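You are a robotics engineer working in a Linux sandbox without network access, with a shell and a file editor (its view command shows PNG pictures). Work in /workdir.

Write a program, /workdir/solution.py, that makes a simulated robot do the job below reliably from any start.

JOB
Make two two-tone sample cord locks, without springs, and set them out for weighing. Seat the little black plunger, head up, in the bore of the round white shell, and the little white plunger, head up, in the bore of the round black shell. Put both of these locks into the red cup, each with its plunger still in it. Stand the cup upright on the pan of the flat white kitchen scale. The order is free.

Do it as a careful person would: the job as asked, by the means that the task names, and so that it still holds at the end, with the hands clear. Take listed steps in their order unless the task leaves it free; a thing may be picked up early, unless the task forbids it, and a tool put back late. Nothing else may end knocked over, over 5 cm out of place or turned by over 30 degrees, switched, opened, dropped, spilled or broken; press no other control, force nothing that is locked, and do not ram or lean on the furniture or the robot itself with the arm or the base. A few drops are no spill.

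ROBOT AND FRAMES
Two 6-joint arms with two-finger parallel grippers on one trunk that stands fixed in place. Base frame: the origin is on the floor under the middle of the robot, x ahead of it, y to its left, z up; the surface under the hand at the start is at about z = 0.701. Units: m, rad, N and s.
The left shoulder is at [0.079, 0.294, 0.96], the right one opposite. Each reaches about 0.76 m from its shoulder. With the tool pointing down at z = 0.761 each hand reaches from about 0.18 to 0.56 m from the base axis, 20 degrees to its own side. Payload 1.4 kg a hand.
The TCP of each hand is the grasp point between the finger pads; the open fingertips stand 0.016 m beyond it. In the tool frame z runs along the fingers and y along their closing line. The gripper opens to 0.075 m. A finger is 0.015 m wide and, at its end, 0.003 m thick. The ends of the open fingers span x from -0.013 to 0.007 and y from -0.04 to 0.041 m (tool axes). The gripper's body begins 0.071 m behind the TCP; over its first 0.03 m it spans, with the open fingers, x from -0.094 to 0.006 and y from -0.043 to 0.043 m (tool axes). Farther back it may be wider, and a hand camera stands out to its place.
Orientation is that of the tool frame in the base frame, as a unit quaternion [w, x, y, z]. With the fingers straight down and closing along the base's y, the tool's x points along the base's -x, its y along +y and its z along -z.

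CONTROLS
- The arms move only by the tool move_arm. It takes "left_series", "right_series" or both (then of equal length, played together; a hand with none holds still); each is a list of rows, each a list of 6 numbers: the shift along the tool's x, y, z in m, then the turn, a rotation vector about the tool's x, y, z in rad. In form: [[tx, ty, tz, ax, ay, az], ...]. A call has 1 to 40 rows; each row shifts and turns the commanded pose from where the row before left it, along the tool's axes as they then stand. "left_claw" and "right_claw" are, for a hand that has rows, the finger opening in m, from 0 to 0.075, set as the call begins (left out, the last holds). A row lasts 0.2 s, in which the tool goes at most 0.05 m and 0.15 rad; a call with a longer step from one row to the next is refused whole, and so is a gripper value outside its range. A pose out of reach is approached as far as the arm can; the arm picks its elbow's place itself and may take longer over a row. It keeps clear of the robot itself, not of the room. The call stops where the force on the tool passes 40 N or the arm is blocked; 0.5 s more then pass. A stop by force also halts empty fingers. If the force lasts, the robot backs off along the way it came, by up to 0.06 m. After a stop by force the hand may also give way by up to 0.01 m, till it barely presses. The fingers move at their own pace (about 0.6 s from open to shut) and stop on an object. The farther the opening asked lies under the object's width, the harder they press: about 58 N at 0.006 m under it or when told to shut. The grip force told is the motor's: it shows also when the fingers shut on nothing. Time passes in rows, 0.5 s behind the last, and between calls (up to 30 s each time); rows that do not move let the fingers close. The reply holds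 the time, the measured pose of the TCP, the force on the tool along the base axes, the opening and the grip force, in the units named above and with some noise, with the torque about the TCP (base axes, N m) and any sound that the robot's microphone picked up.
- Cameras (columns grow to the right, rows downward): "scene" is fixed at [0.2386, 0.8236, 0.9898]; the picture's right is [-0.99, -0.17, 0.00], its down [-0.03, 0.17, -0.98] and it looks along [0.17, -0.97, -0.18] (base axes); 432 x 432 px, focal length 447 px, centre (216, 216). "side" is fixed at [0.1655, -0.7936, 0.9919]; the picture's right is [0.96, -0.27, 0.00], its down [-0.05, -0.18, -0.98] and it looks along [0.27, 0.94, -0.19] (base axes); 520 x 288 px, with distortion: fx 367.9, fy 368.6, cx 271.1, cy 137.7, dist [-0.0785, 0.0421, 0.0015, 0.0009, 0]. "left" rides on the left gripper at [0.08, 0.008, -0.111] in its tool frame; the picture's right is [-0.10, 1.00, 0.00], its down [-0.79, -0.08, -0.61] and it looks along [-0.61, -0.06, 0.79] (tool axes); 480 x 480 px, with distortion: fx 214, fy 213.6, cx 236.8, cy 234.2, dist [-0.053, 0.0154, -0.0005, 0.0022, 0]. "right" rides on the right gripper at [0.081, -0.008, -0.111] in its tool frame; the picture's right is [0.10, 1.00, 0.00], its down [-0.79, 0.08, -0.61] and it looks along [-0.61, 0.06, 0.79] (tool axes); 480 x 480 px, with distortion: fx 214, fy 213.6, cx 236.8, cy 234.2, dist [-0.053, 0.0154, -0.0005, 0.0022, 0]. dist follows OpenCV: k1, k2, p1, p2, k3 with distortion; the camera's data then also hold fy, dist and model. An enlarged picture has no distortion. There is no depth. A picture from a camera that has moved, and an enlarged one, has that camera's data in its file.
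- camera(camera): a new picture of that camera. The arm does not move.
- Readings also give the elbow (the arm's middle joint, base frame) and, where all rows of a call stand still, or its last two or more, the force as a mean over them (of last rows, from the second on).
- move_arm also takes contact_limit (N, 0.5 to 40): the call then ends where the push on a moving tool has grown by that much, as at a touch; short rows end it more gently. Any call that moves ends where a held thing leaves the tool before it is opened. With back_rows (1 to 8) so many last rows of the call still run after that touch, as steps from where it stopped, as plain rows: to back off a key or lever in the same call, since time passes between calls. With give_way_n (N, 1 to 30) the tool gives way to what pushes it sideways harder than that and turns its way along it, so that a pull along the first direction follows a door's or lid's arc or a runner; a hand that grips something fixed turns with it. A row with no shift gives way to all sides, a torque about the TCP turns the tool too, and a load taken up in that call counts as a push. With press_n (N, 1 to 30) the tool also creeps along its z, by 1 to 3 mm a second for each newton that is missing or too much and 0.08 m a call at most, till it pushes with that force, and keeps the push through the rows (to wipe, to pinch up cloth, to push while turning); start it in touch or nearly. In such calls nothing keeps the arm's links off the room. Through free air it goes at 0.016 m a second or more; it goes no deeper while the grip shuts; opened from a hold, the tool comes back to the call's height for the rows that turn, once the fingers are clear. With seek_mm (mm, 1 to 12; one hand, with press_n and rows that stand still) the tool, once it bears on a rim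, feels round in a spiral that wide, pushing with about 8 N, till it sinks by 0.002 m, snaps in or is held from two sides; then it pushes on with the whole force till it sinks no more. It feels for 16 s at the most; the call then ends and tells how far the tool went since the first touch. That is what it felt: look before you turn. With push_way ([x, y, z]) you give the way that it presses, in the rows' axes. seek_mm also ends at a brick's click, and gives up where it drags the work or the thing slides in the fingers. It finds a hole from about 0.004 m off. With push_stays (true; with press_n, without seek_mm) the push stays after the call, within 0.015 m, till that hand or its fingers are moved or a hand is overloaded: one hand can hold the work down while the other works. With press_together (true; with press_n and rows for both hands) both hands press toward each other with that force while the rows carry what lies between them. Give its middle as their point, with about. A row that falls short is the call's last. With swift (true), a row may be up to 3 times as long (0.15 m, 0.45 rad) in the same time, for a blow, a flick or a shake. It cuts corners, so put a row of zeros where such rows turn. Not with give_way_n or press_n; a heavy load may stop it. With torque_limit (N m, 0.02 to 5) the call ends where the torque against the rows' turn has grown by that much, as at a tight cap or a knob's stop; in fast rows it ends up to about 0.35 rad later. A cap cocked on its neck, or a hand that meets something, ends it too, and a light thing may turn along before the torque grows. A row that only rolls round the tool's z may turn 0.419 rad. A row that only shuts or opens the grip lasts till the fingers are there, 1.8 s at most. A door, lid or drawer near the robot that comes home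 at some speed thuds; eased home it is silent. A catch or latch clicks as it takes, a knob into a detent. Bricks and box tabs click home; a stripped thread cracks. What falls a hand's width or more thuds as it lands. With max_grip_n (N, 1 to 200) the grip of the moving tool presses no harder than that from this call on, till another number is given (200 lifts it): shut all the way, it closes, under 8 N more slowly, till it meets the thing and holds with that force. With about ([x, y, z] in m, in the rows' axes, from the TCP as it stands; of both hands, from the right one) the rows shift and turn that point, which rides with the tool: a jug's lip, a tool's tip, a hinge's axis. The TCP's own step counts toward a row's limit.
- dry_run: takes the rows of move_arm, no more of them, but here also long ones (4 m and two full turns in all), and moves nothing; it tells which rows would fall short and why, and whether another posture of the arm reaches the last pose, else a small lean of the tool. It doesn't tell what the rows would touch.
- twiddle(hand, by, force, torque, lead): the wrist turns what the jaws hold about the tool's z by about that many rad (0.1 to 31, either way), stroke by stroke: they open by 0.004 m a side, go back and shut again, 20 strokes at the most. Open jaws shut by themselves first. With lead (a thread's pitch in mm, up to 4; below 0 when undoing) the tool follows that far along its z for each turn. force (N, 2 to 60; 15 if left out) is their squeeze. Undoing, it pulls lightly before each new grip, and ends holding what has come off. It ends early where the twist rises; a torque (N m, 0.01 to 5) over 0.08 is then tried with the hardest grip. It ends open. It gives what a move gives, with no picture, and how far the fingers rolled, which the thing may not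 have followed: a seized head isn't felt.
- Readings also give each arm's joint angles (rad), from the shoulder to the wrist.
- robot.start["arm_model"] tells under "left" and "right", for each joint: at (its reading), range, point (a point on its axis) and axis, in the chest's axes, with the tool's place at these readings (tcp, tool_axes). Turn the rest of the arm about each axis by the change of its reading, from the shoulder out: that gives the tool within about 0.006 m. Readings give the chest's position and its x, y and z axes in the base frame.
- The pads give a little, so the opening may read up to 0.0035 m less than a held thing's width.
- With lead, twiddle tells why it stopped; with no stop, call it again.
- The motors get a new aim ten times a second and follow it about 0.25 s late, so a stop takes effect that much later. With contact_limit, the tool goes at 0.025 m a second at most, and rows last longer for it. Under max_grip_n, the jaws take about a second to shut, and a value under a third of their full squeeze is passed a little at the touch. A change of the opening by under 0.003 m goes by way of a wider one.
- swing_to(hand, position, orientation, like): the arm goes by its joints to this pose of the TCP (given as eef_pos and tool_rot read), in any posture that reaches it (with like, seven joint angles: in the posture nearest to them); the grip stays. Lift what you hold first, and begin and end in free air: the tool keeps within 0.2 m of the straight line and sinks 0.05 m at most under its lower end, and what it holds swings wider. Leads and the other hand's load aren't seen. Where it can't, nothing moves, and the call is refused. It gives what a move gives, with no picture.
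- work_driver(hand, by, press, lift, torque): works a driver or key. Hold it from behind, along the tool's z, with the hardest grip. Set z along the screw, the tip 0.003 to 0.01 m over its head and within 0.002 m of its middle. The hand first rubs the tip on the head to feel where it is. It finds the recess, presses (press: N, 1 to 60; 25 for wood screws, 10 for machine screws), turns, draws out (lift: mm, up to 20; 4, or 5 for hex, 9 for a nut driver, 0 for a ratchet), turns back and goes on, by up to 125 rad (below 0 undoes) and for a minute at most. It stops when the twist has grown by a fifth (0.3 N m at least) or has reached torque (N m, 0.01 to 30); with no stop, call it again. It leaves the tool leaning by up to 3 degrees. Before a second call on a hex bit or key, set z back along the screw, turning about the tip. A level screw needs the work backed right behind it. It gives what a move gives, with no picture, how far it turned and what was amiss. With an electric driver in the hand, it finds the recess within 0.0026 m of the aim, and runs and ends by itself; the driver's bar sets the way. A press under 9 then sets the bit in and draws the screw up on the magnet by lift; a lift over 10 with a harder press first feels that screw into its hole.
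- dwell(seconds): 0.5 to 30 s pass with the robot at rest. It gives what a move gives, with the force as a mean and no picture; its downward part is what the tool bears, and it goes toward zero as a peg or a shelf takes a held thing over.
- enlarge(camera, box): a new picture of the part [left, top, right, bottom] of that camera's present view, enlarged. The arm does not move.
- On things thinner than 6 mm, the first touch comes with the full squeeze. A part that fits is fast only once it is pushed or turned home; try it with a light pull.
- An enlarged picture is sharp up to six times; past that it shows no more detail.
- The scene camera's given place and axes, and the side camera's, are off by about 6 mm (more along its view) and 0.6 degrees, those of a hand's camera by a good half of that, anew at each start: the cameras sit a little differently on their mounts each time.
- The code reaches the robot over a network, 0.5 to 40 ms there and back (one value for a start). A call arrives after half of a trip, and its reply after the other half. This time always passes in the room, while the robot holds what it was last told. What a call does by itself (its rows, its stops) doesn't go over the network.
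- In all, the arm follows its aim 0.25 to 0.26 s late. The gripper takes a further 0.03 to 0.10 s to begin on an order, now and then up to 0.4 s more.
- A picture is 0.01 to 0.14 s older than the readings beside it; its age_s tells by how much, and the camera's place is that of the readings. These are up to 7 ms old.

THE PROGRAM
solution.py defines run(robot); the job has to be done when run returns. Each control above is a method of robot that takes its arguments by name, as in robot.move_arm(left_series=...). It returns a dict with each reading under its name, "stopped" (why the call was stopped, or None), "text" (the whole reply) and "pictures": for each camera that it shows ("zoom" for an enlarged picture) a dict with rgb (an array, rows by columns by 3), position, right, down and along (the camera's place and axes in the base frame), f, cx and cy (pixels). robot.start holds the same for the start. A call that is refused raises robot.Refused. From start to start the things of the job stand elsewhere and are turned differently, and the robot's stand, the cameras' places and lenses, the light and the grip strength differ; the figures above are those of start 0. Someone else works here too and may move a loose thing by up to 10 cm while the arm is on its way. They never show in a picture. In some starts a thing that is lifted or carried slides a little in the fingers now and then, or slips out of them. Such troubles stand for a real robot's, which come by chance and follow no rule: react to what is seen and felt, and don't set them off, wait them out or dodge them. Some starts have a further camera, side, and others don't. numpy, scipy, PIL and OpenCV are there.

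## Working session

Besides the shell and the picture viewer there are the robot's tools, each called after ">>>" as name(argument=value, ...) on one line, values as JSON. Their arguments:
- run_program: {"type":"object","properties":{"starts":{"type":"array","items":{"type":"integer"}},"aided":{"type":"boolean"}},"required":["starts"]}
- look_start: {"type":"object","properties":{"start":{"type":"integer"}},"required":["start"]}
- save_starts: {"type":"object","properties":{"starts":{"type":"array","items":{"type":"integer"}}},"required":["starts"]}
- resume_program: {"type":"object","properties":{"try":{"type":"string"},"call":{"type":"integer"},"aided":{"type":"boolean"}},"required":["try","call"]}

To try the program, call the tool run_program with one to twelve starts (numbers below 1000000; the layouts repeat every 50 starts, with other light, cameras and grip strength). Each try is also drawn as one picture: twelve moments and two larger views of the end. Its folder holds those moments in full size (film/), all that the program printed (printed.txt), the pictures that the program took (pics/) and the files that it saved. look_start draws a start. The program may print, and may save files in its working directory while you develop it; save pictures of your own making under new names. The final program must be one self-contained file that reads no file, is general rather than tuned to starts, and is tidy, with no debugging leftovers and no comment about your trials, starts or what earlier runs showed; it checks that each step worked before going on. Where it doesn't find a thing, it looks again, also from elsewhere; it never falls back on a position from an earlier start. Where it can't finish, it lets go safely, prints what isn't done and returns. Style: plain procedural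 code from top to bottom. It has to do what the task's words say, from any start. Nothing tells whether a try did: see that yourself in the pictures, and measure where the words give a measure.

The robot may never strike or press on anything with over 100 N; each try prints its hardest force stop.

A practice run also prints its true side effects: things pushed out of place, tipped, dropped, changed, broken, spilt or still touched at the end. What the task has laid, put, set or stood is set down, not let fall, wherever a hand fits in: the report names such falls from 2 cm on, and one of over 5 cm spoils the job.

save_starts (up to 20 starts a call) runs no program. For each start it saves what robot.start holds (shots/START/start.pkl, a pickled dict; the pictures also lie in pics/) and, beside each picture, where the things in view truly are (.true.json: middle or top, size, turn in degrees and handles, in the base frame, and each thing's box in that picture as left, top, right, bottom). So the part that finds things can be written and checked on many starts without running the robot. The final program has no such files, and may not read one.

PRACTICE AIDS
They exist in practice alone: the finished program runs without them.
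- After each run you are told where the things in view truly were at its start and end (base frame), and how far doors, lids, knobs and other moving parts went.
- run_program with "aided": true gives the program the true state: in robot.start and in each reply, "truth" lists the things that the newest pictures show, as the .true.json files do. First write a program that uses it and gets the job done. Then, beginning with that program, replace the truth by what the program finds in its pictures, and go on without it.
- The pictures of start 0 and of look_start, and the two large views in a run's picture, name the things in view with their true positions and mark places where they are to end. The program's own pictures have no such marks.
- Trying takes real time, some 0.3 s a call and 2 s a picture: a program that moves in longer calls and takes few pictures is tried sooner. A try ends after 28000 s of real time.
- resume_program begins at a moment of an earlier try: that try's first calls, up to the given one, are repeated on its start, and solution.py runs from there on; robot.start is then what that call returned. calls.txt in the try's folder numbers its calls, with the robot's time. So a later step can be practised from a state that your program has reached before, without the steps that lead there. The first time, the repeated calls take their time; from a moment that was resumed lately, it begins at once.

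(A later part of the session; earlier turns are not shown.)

View /workdir/view/a.png

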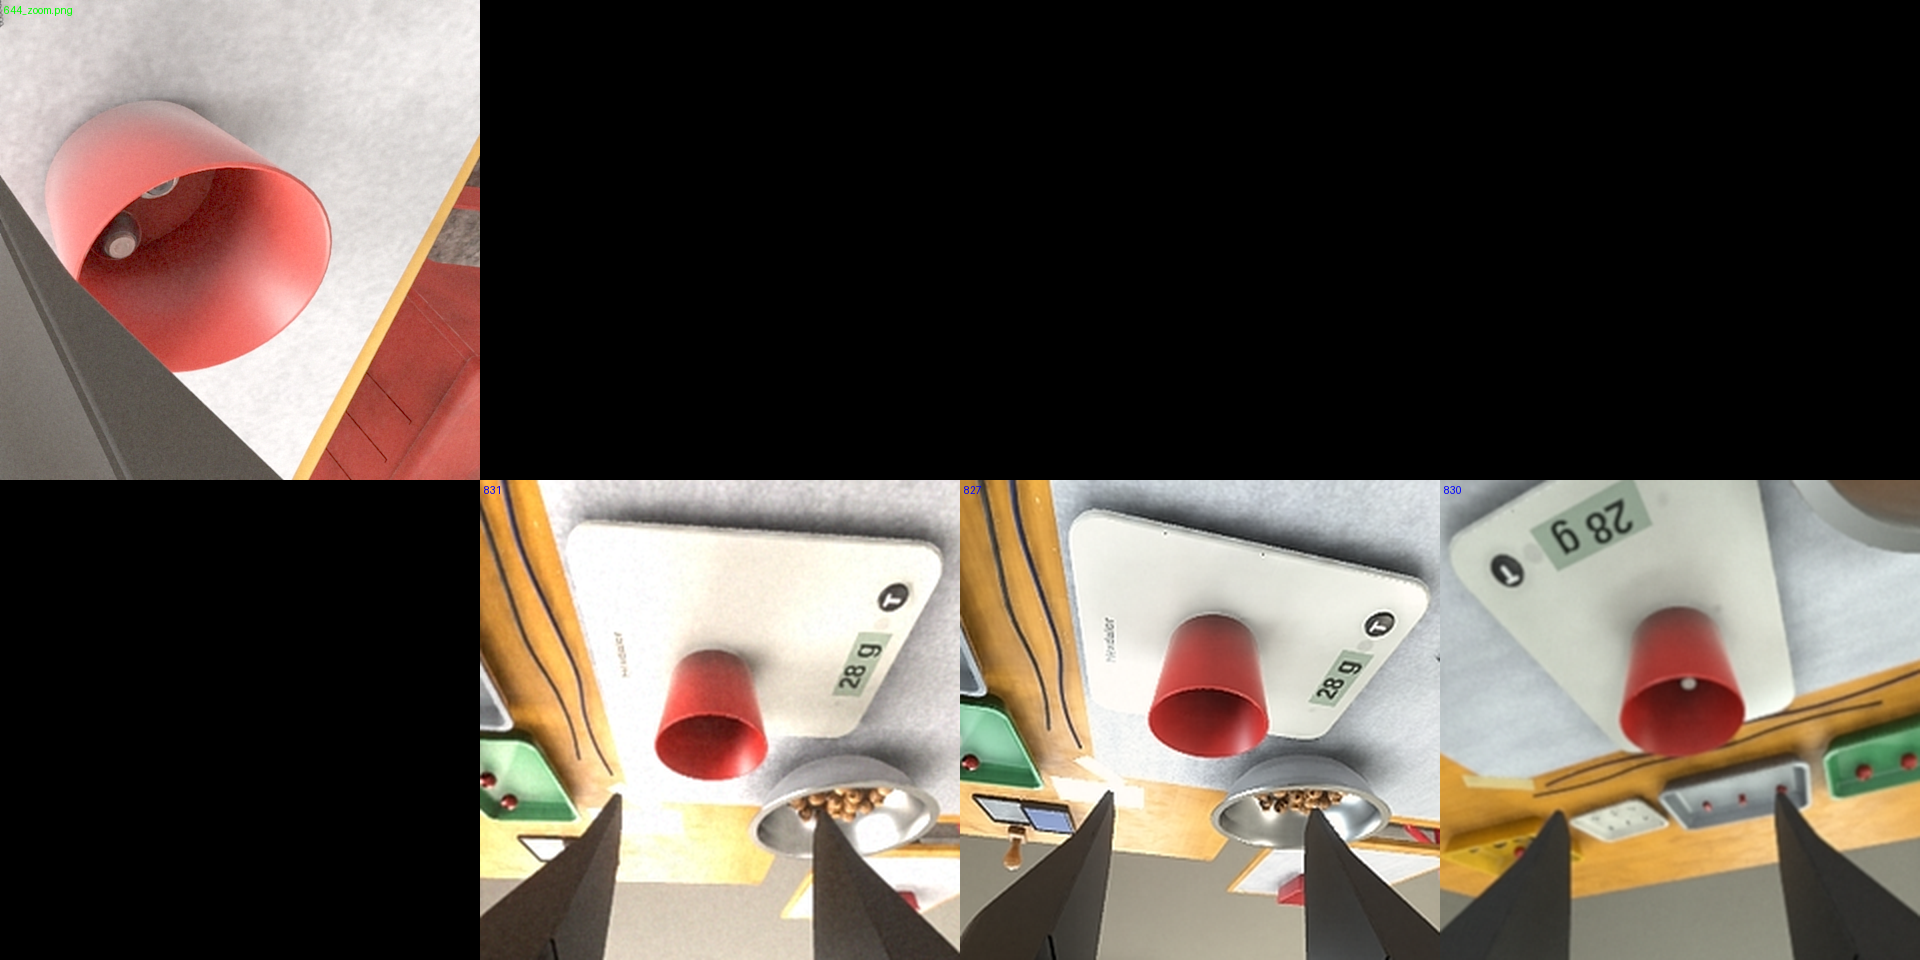

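```bash
cd /workdir && cmp solution.py dev/clean_077.py && echo SAME && wc -l solution.py && python3 -m py_compile solution.py && echo COMPILES && grep -nE "open\(|pickle|np\.load|imread|imwrite|\.save\(|truth" solution.py | head; grep -nE "^(import|from) " solution.py; grep -n "print(" solution.py | head -20; ls -d runs/* 2>/dev/null | tail -5; ls
```

```text
SAME
2036 solution.py
COMPILES
5:import cv2
6:import numpy as np
7:from scipy import ndimage
8:from scipy.optimize import least_squares
9:from scipy.spatial.transform import Rotation
2020:            print(f"The {OTHER[tone]} plunger is pushed into the {tone} shell, but was not heard to latch.")
2022:            print(f"Not done: the {OTHER[tone]} plunger is not seated in the {tone} shell.")
2024:            print(f"Not done: the lock with the {tone} shell is not seen in the cup.")
2026:        print("Not done: the cup is not seen to stand on the scale's pan.")
2035:            print("Stopped early:", repr(trouble))
runs/077_start827
runs/077_start828
runs/077_start829
runs/077_start830
runs/077_start831
__pycache__
dev
pics
runs
shots
solution.py
start0
view
```

```bash
cd /workdir && ls runs/077_start831 runs/077_start831/film | head -40; ls runs/077_start831/pics | wc -l; for d in runs/077_start*; do echo "$d calls=$(wc -l < $d/calls.txt) printed=$(wc -c < $d/printed.txt) last: $(tail -1 $d/calls.txt | cut -c1-80)"; done; head -5 runs/077_start831/calls.txt | cut -c1-250
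```

```text
runs/077_start831:
calls.txt
film
film.png
pics
printed.txt
solution.py

runs/077_start831/film:
00_0s.png
01_25s.png
02_92s.png
03_131s.png
04_164s.png
05_232s.png
06_300s.png
07_418s.png
08_538s.png
09_662s.png
10_927s.png
11_1007s.png
646
runs/077_start814 calls=303 printed=0 last: 303 422.3 s move_arm
runs/077_start821 calls=286 printed=0 last: 286 424.4 s move_arm
runs/077_start822 calls=278 printed=0 last: 278 407.1 s move_arm
runs/077_start823 calls=356 printed=0 last: 356 440.3 s move_arm
runs/077_start824 calls=242 printed=0 last: 242 340.8 s move_arm
runs/077_start825 calls=274 printed=0 last: 274 393.9 s move_arm
runs/077_start826 calls=294 printed=0 last: 294 418.6 s move_arm
runs/077_start827 calls=353 printed=0 last: 353 547.7 s move_arm
runs/077_start828 calls=405 printed=0 last: 405 561.3 s move_arm
runs/077_start829 calls=322 printed=0 last: 322 412.2 s move_arm
runs/077_start830 calls=237 printed=0 last: 237 323.5 s move_arm
runs/077_start831 calls=629 printed=0 last: 629 1007.3 s move_arm
1 2.4 s move_arm
2 3.8 s move_arm
3 3.8 s enlarge
4 5.6 s enlarge
5 6.1 s enlarge
```

```bash
cd /workdir && sed -n 1930,2036p solution.py
```

```text
    return view_scale(job, arm)


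# ---------------------------------------------------------------- the job

def start_job(robot):
    job = {"robot": robot, "reply": robot.start, "arms": [make_arm(robot.start, hand) for hand in HANDS],
           **blank_table(),
           "doubted": [],  # places at which a part seemed to be, but couldn't be worked at
           "filled": {},  # the locks in the cup, by their shells' tones, and where in it they stand
           "stages": dict.fromkeys(OTHER, "apart"), "snapped": False, "weighed": False,
           "patience": 0}  # how awkward a stance may be before things are shifted to make it easier
    for arm in job["arms"]:
        mount_camera(arm, robot.start["pictures"][arm["hand"]])
    return job


def at_hand(job, name):
    """Whether a part is found, and where a hand can get at it. The cup is moved if it stands in the way."""
    for _ in range(3):
        if not known(job, name):
            break
        if any(part_stance(job, arm, name, tilt)[0] < np.inf for tilt in TILTS for arm in job["arms"]):
            return True
        if np.linalg.norm((job["parts"][name]["place"] - job["cup"]["place"])[:2]) < 2 * CUP:
            clear_cup(job)
        else:
            doubt(job, name)
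    return False


def make_lock(job, tone):
    """Takes the lock with the shell of this tone, step by step, from wherever it has got to into the cup."""
    shell, plunger = ("shell", tone), ("plunger", OTHER[tone])
    job.update(patience=2, snapped=False, pushes=0)
    for _ in range(20):
        if job["snapped"] or job["pushes"] == 2:
            job["stages"][tone] = "latched" if job["snapped"] else "pushed"
            job["parts"].pop(plunger, None)
        if not known(job, "cup"):
            return
        free_hands(job)
        if tone in job["filled"] or not at_hand(job, shell):
            return
        if job["stages"][tone] == "apart" and not known(job, plunger):
            job["stages"][tone] = "entered"  # if it is nowhere else, it may have fallen into the bore
        if job["stages"][tone] == "entered":
            push_home(job, tone)
        elif job["stages"][tone] != "apart":
            put_in_cup(job, tone)
        elif not at_hand(job, plunger):
            return
        elif lies(job["parts"][plunger]):
            stand_plunger(job, plunger)
        else:
            enter_plunger(job, tone)


def do_job(job):
    survey(job)
    for _ in range(2):
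        for tone in OTHER:
            make_lock(job, tone)
        free_hands(job)
        if known(job, "cup"):
            look_into_cup(job)
        if len(job["filled"]) == 2:
            break
    for _ in range(5):
        if not job["weighed"] and known(job, "cup") and known(job, "scale"):
            job["weighed"] = cup_to_scale(job)


def let_go(job):
    """Sets down what the hands still hold, and takes them out of the way."""
    for arm in job["arms"]:
        if arm["held"] and arm["held"]["name"] == "cup":
            spot = free_spot(job, [arm], CUP, held_place(arm), "cup")
            travel(job, arm, carrying(arm, stance(arm), spot + (CUP_HEIGHT + 0.028) * UP), "cup")
            touch_down(job, arm)
            open_fingers(job, arm, OPENING)
    free_hands(job)
    for arm in job["arms"]:
        park(job, arm)


def report(job):
    """Prints what isn't done."""
    for tone in OTHER:
        if job["stages"][tone] == "pushed":
            print(f"The {OTHER[tone]} plunger is pushed into the {tone} shell, but was not heard to latch.")
        elif job["stages"][tone] != "latched":
            print(f"Not done: the {OTHER[tone]} plunger is not seated in the {tone} shell.")
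        if tone not in job["filled"]:
            print(f"Not done: the lock with the {tone} shell is not seen in the cup.")
    if not job["weighed"]:
        print("Not done: the cup is not seen to stand on the scale's pan.")


def run(robot):
    job = start_job(robot)
    for work in (do_job, let_go):
        try:
            work(job)
        except Exception as trouble:  # such as a refused move; the hands still have to let go
            print("Stopped early:", repr(trouble))
    report(job)
```

View /workdir/runs/077_start831/film.png

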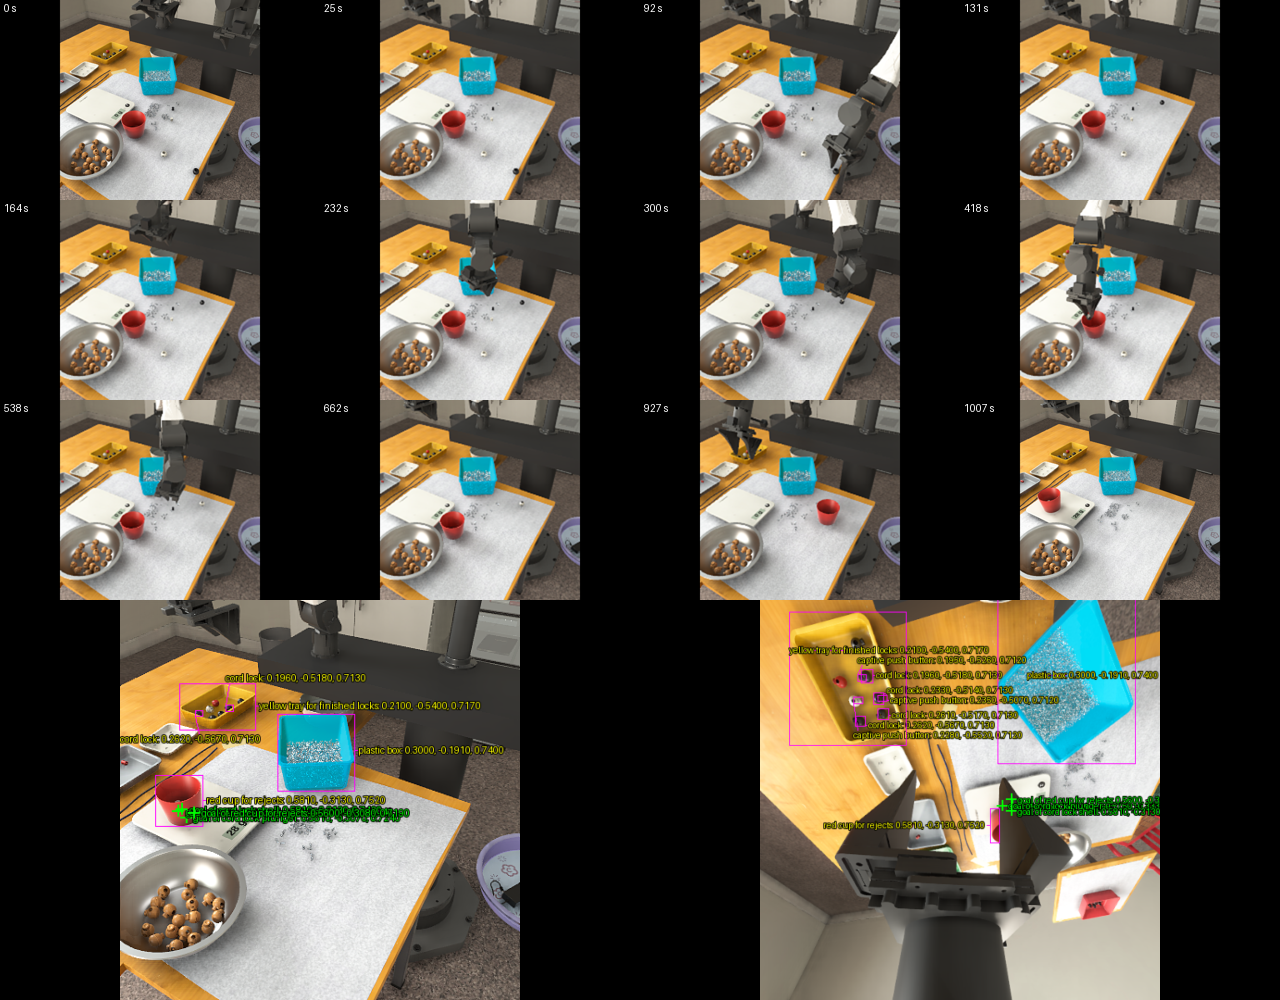

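```bash
cd /workdir && awk '{print $4}' runs/077_start831/calls.txt | sort | uniq -c; ls runs/077_start831/pics | head -8; cat runs/077_start831/pics/$(ls runs/077_start831/pics | grep json | sed -n 20p); echo; awk 'NR>1{d=$2-p; if (d>6) print $0, "dt", d} {p=$2}' runs/077_start831/calls.txt; ls dev | head -80
```

```text
    319 enlarge
    310 move_arm
000_left.json
000_left.png
000_right.json
000_right.png
000_scene.json
000_scene.png
000_side.json
000_side.png
{"position": [0.3276, -0.1583, 0.9879], "right": [-0.0872, 0.995, -0.0494], "down": [0.3954, 0.0802, 0.915], "along": [0.9143, 0.0602, -0.4004], "f": 1179.6, "cx": 876.5, "cy": 1071.3, "age_s": 0.097}
37 71.2 s move_arm dt 32.7
73 131.0 s move_arm dt 21.1
156 232.1 s move_arm dt 9.7
162 255.5 s move_arm dt 16.7
319 458.8 s move_arm dt 33.7
347 502.9 s move_arm dt 12.2
367 538.1 s move_arm dt 8.6
377 553.8 s move_arm dt 8.4
453 624.4 s move_arm dt 7.1
472 661.5 s move_arm dt 17.1
484 686.3 s move_arm dt 14.8
491 707.1 s move_arm dt 16.3
498 728.2 s move_arm dt 17.4
509 751.8 s move_arm dt 17.6
513 770.0 s move_arm dt 16.4
524 792.4 s move_arm dt 16.1
567 856.9 s move_arm dt 8.6
570 875.5 s move_arm dt 18.4
574 888.3 s move_arm dt 8.4
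586 913.1 s move_arm dt 14.4
588 922.7 s move_arm dt 9.6
597 945.0 s move_arm dt 14.2
599 955.8 s move_arm dt 10.7
626 1002.7 s move_arm dt 16.5
an1.py
an2.py
an3.py
cap150.py
chk.py
clean_063.py
clean_077.py
ed.py
exp_0.py
exp_a.py
exp_b.py
exp_base.py
exp_c.py
exp_d.py
exp_data.py
exp_dry.py
exp_e.py
exp_f.py
exp_g.py
exp_h.py
exp_ins.py
exp_prof.py
exp_s.py
exp_side.py
exp_sv.py
exp_t.py
exp_tips.py
keep.pkl
kin.py
last_full.py
lay.py
layouts.pkl
lg.sh
lib.py
mk.sh
mont.py
none.py
one.py
prof.py
rise.py
sheet.py
src
src_ctx10
src_ctx11
src_ctx12
src_ctx13
src_ctx6
src_ctx7
src_ctx8
src_ctx9
src_old
src_v1
strip.py
stub.py
summ.py
t10.py
t11.py
t12.py
t13.py
t14.py
t15.py
t16.py
t17.py
t18.py
t19.py
t2.py
t20.py
t21.py
t22.py
t23.py
t24.py
t25.py
t26.py
t27.py
t28.py
t29.py
t3.py
t30.py
t31.py
```

```bash
cd /workdir && python3 - <<'E'
import glob,os,json
from PIL import Image,ImageDraw
fs=sorted(glob.glob('runs/077_start831/pics/*.png'))
print(len(fs), fs[-3:])
sel=fs[-88:]
W=11; S=150
sheet=Image.new('RGB',(W*S,((len(sel)+W-1)//W)*S))
d=ImageDraw.Draw(sheet)
for i,f in enumerate(sel):
    im=Image.open(f).convert('RGB').resize((S,S))
    sheet.paste(im,((i%W)*S,(i//W)*S))
    d.text(((i%W)*S+2,(i//W)*S+2),os.path.basename(f)[:3],fill=(255,0,255))
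sheet.save('view/sheet831_end.png')
E
```

```text
323 ['runs/077_start831/pics/674_zoom.png', 'runs/077_start831/pics/676_zoom.png', 'runs/077_start831/pics/677_zoom.png']
```

View /workdir/view/sheet831_end.png

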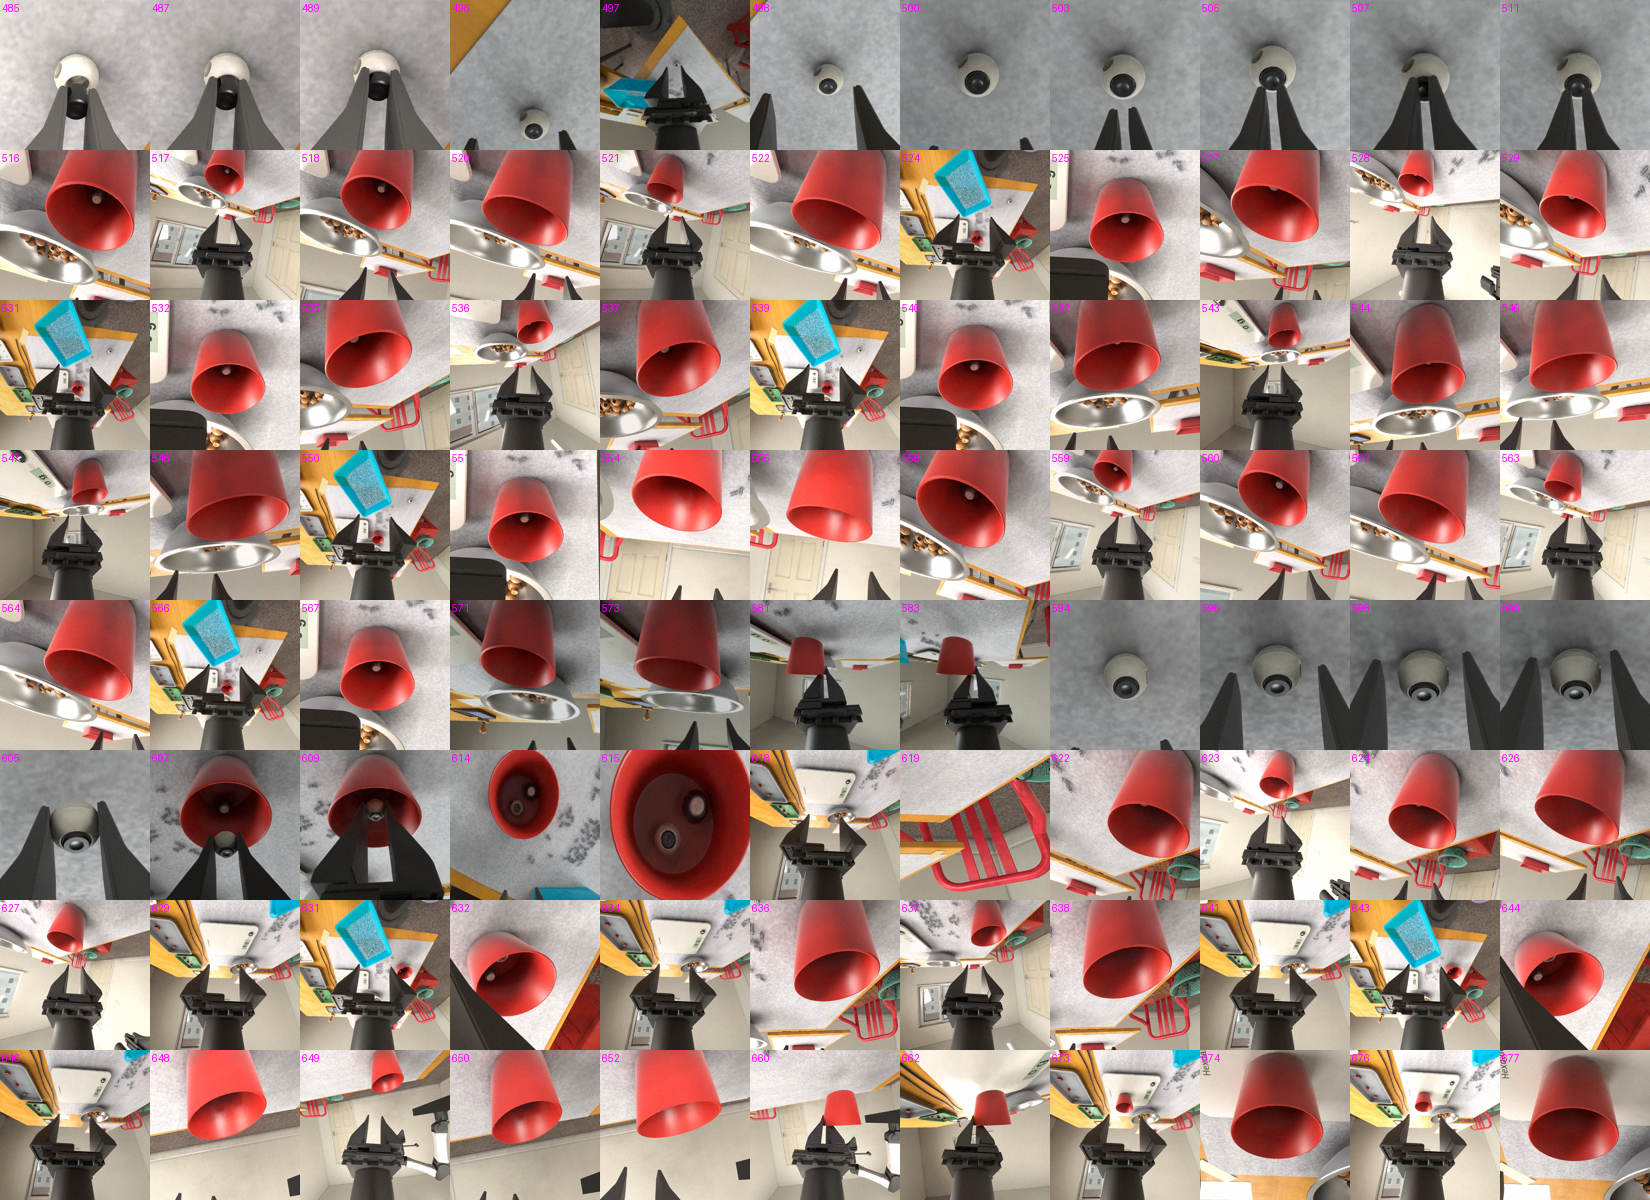

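View /workdir/runs/077_start831/pics/615_zoom.png

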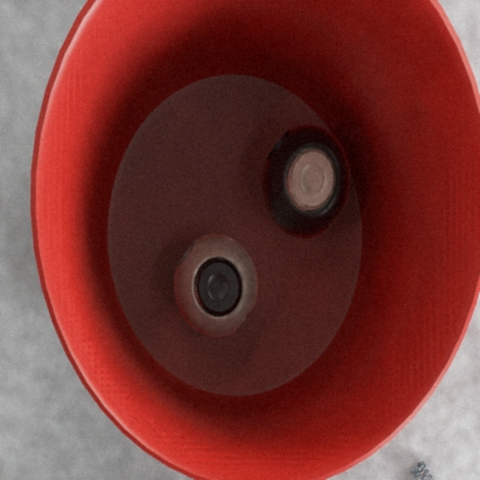

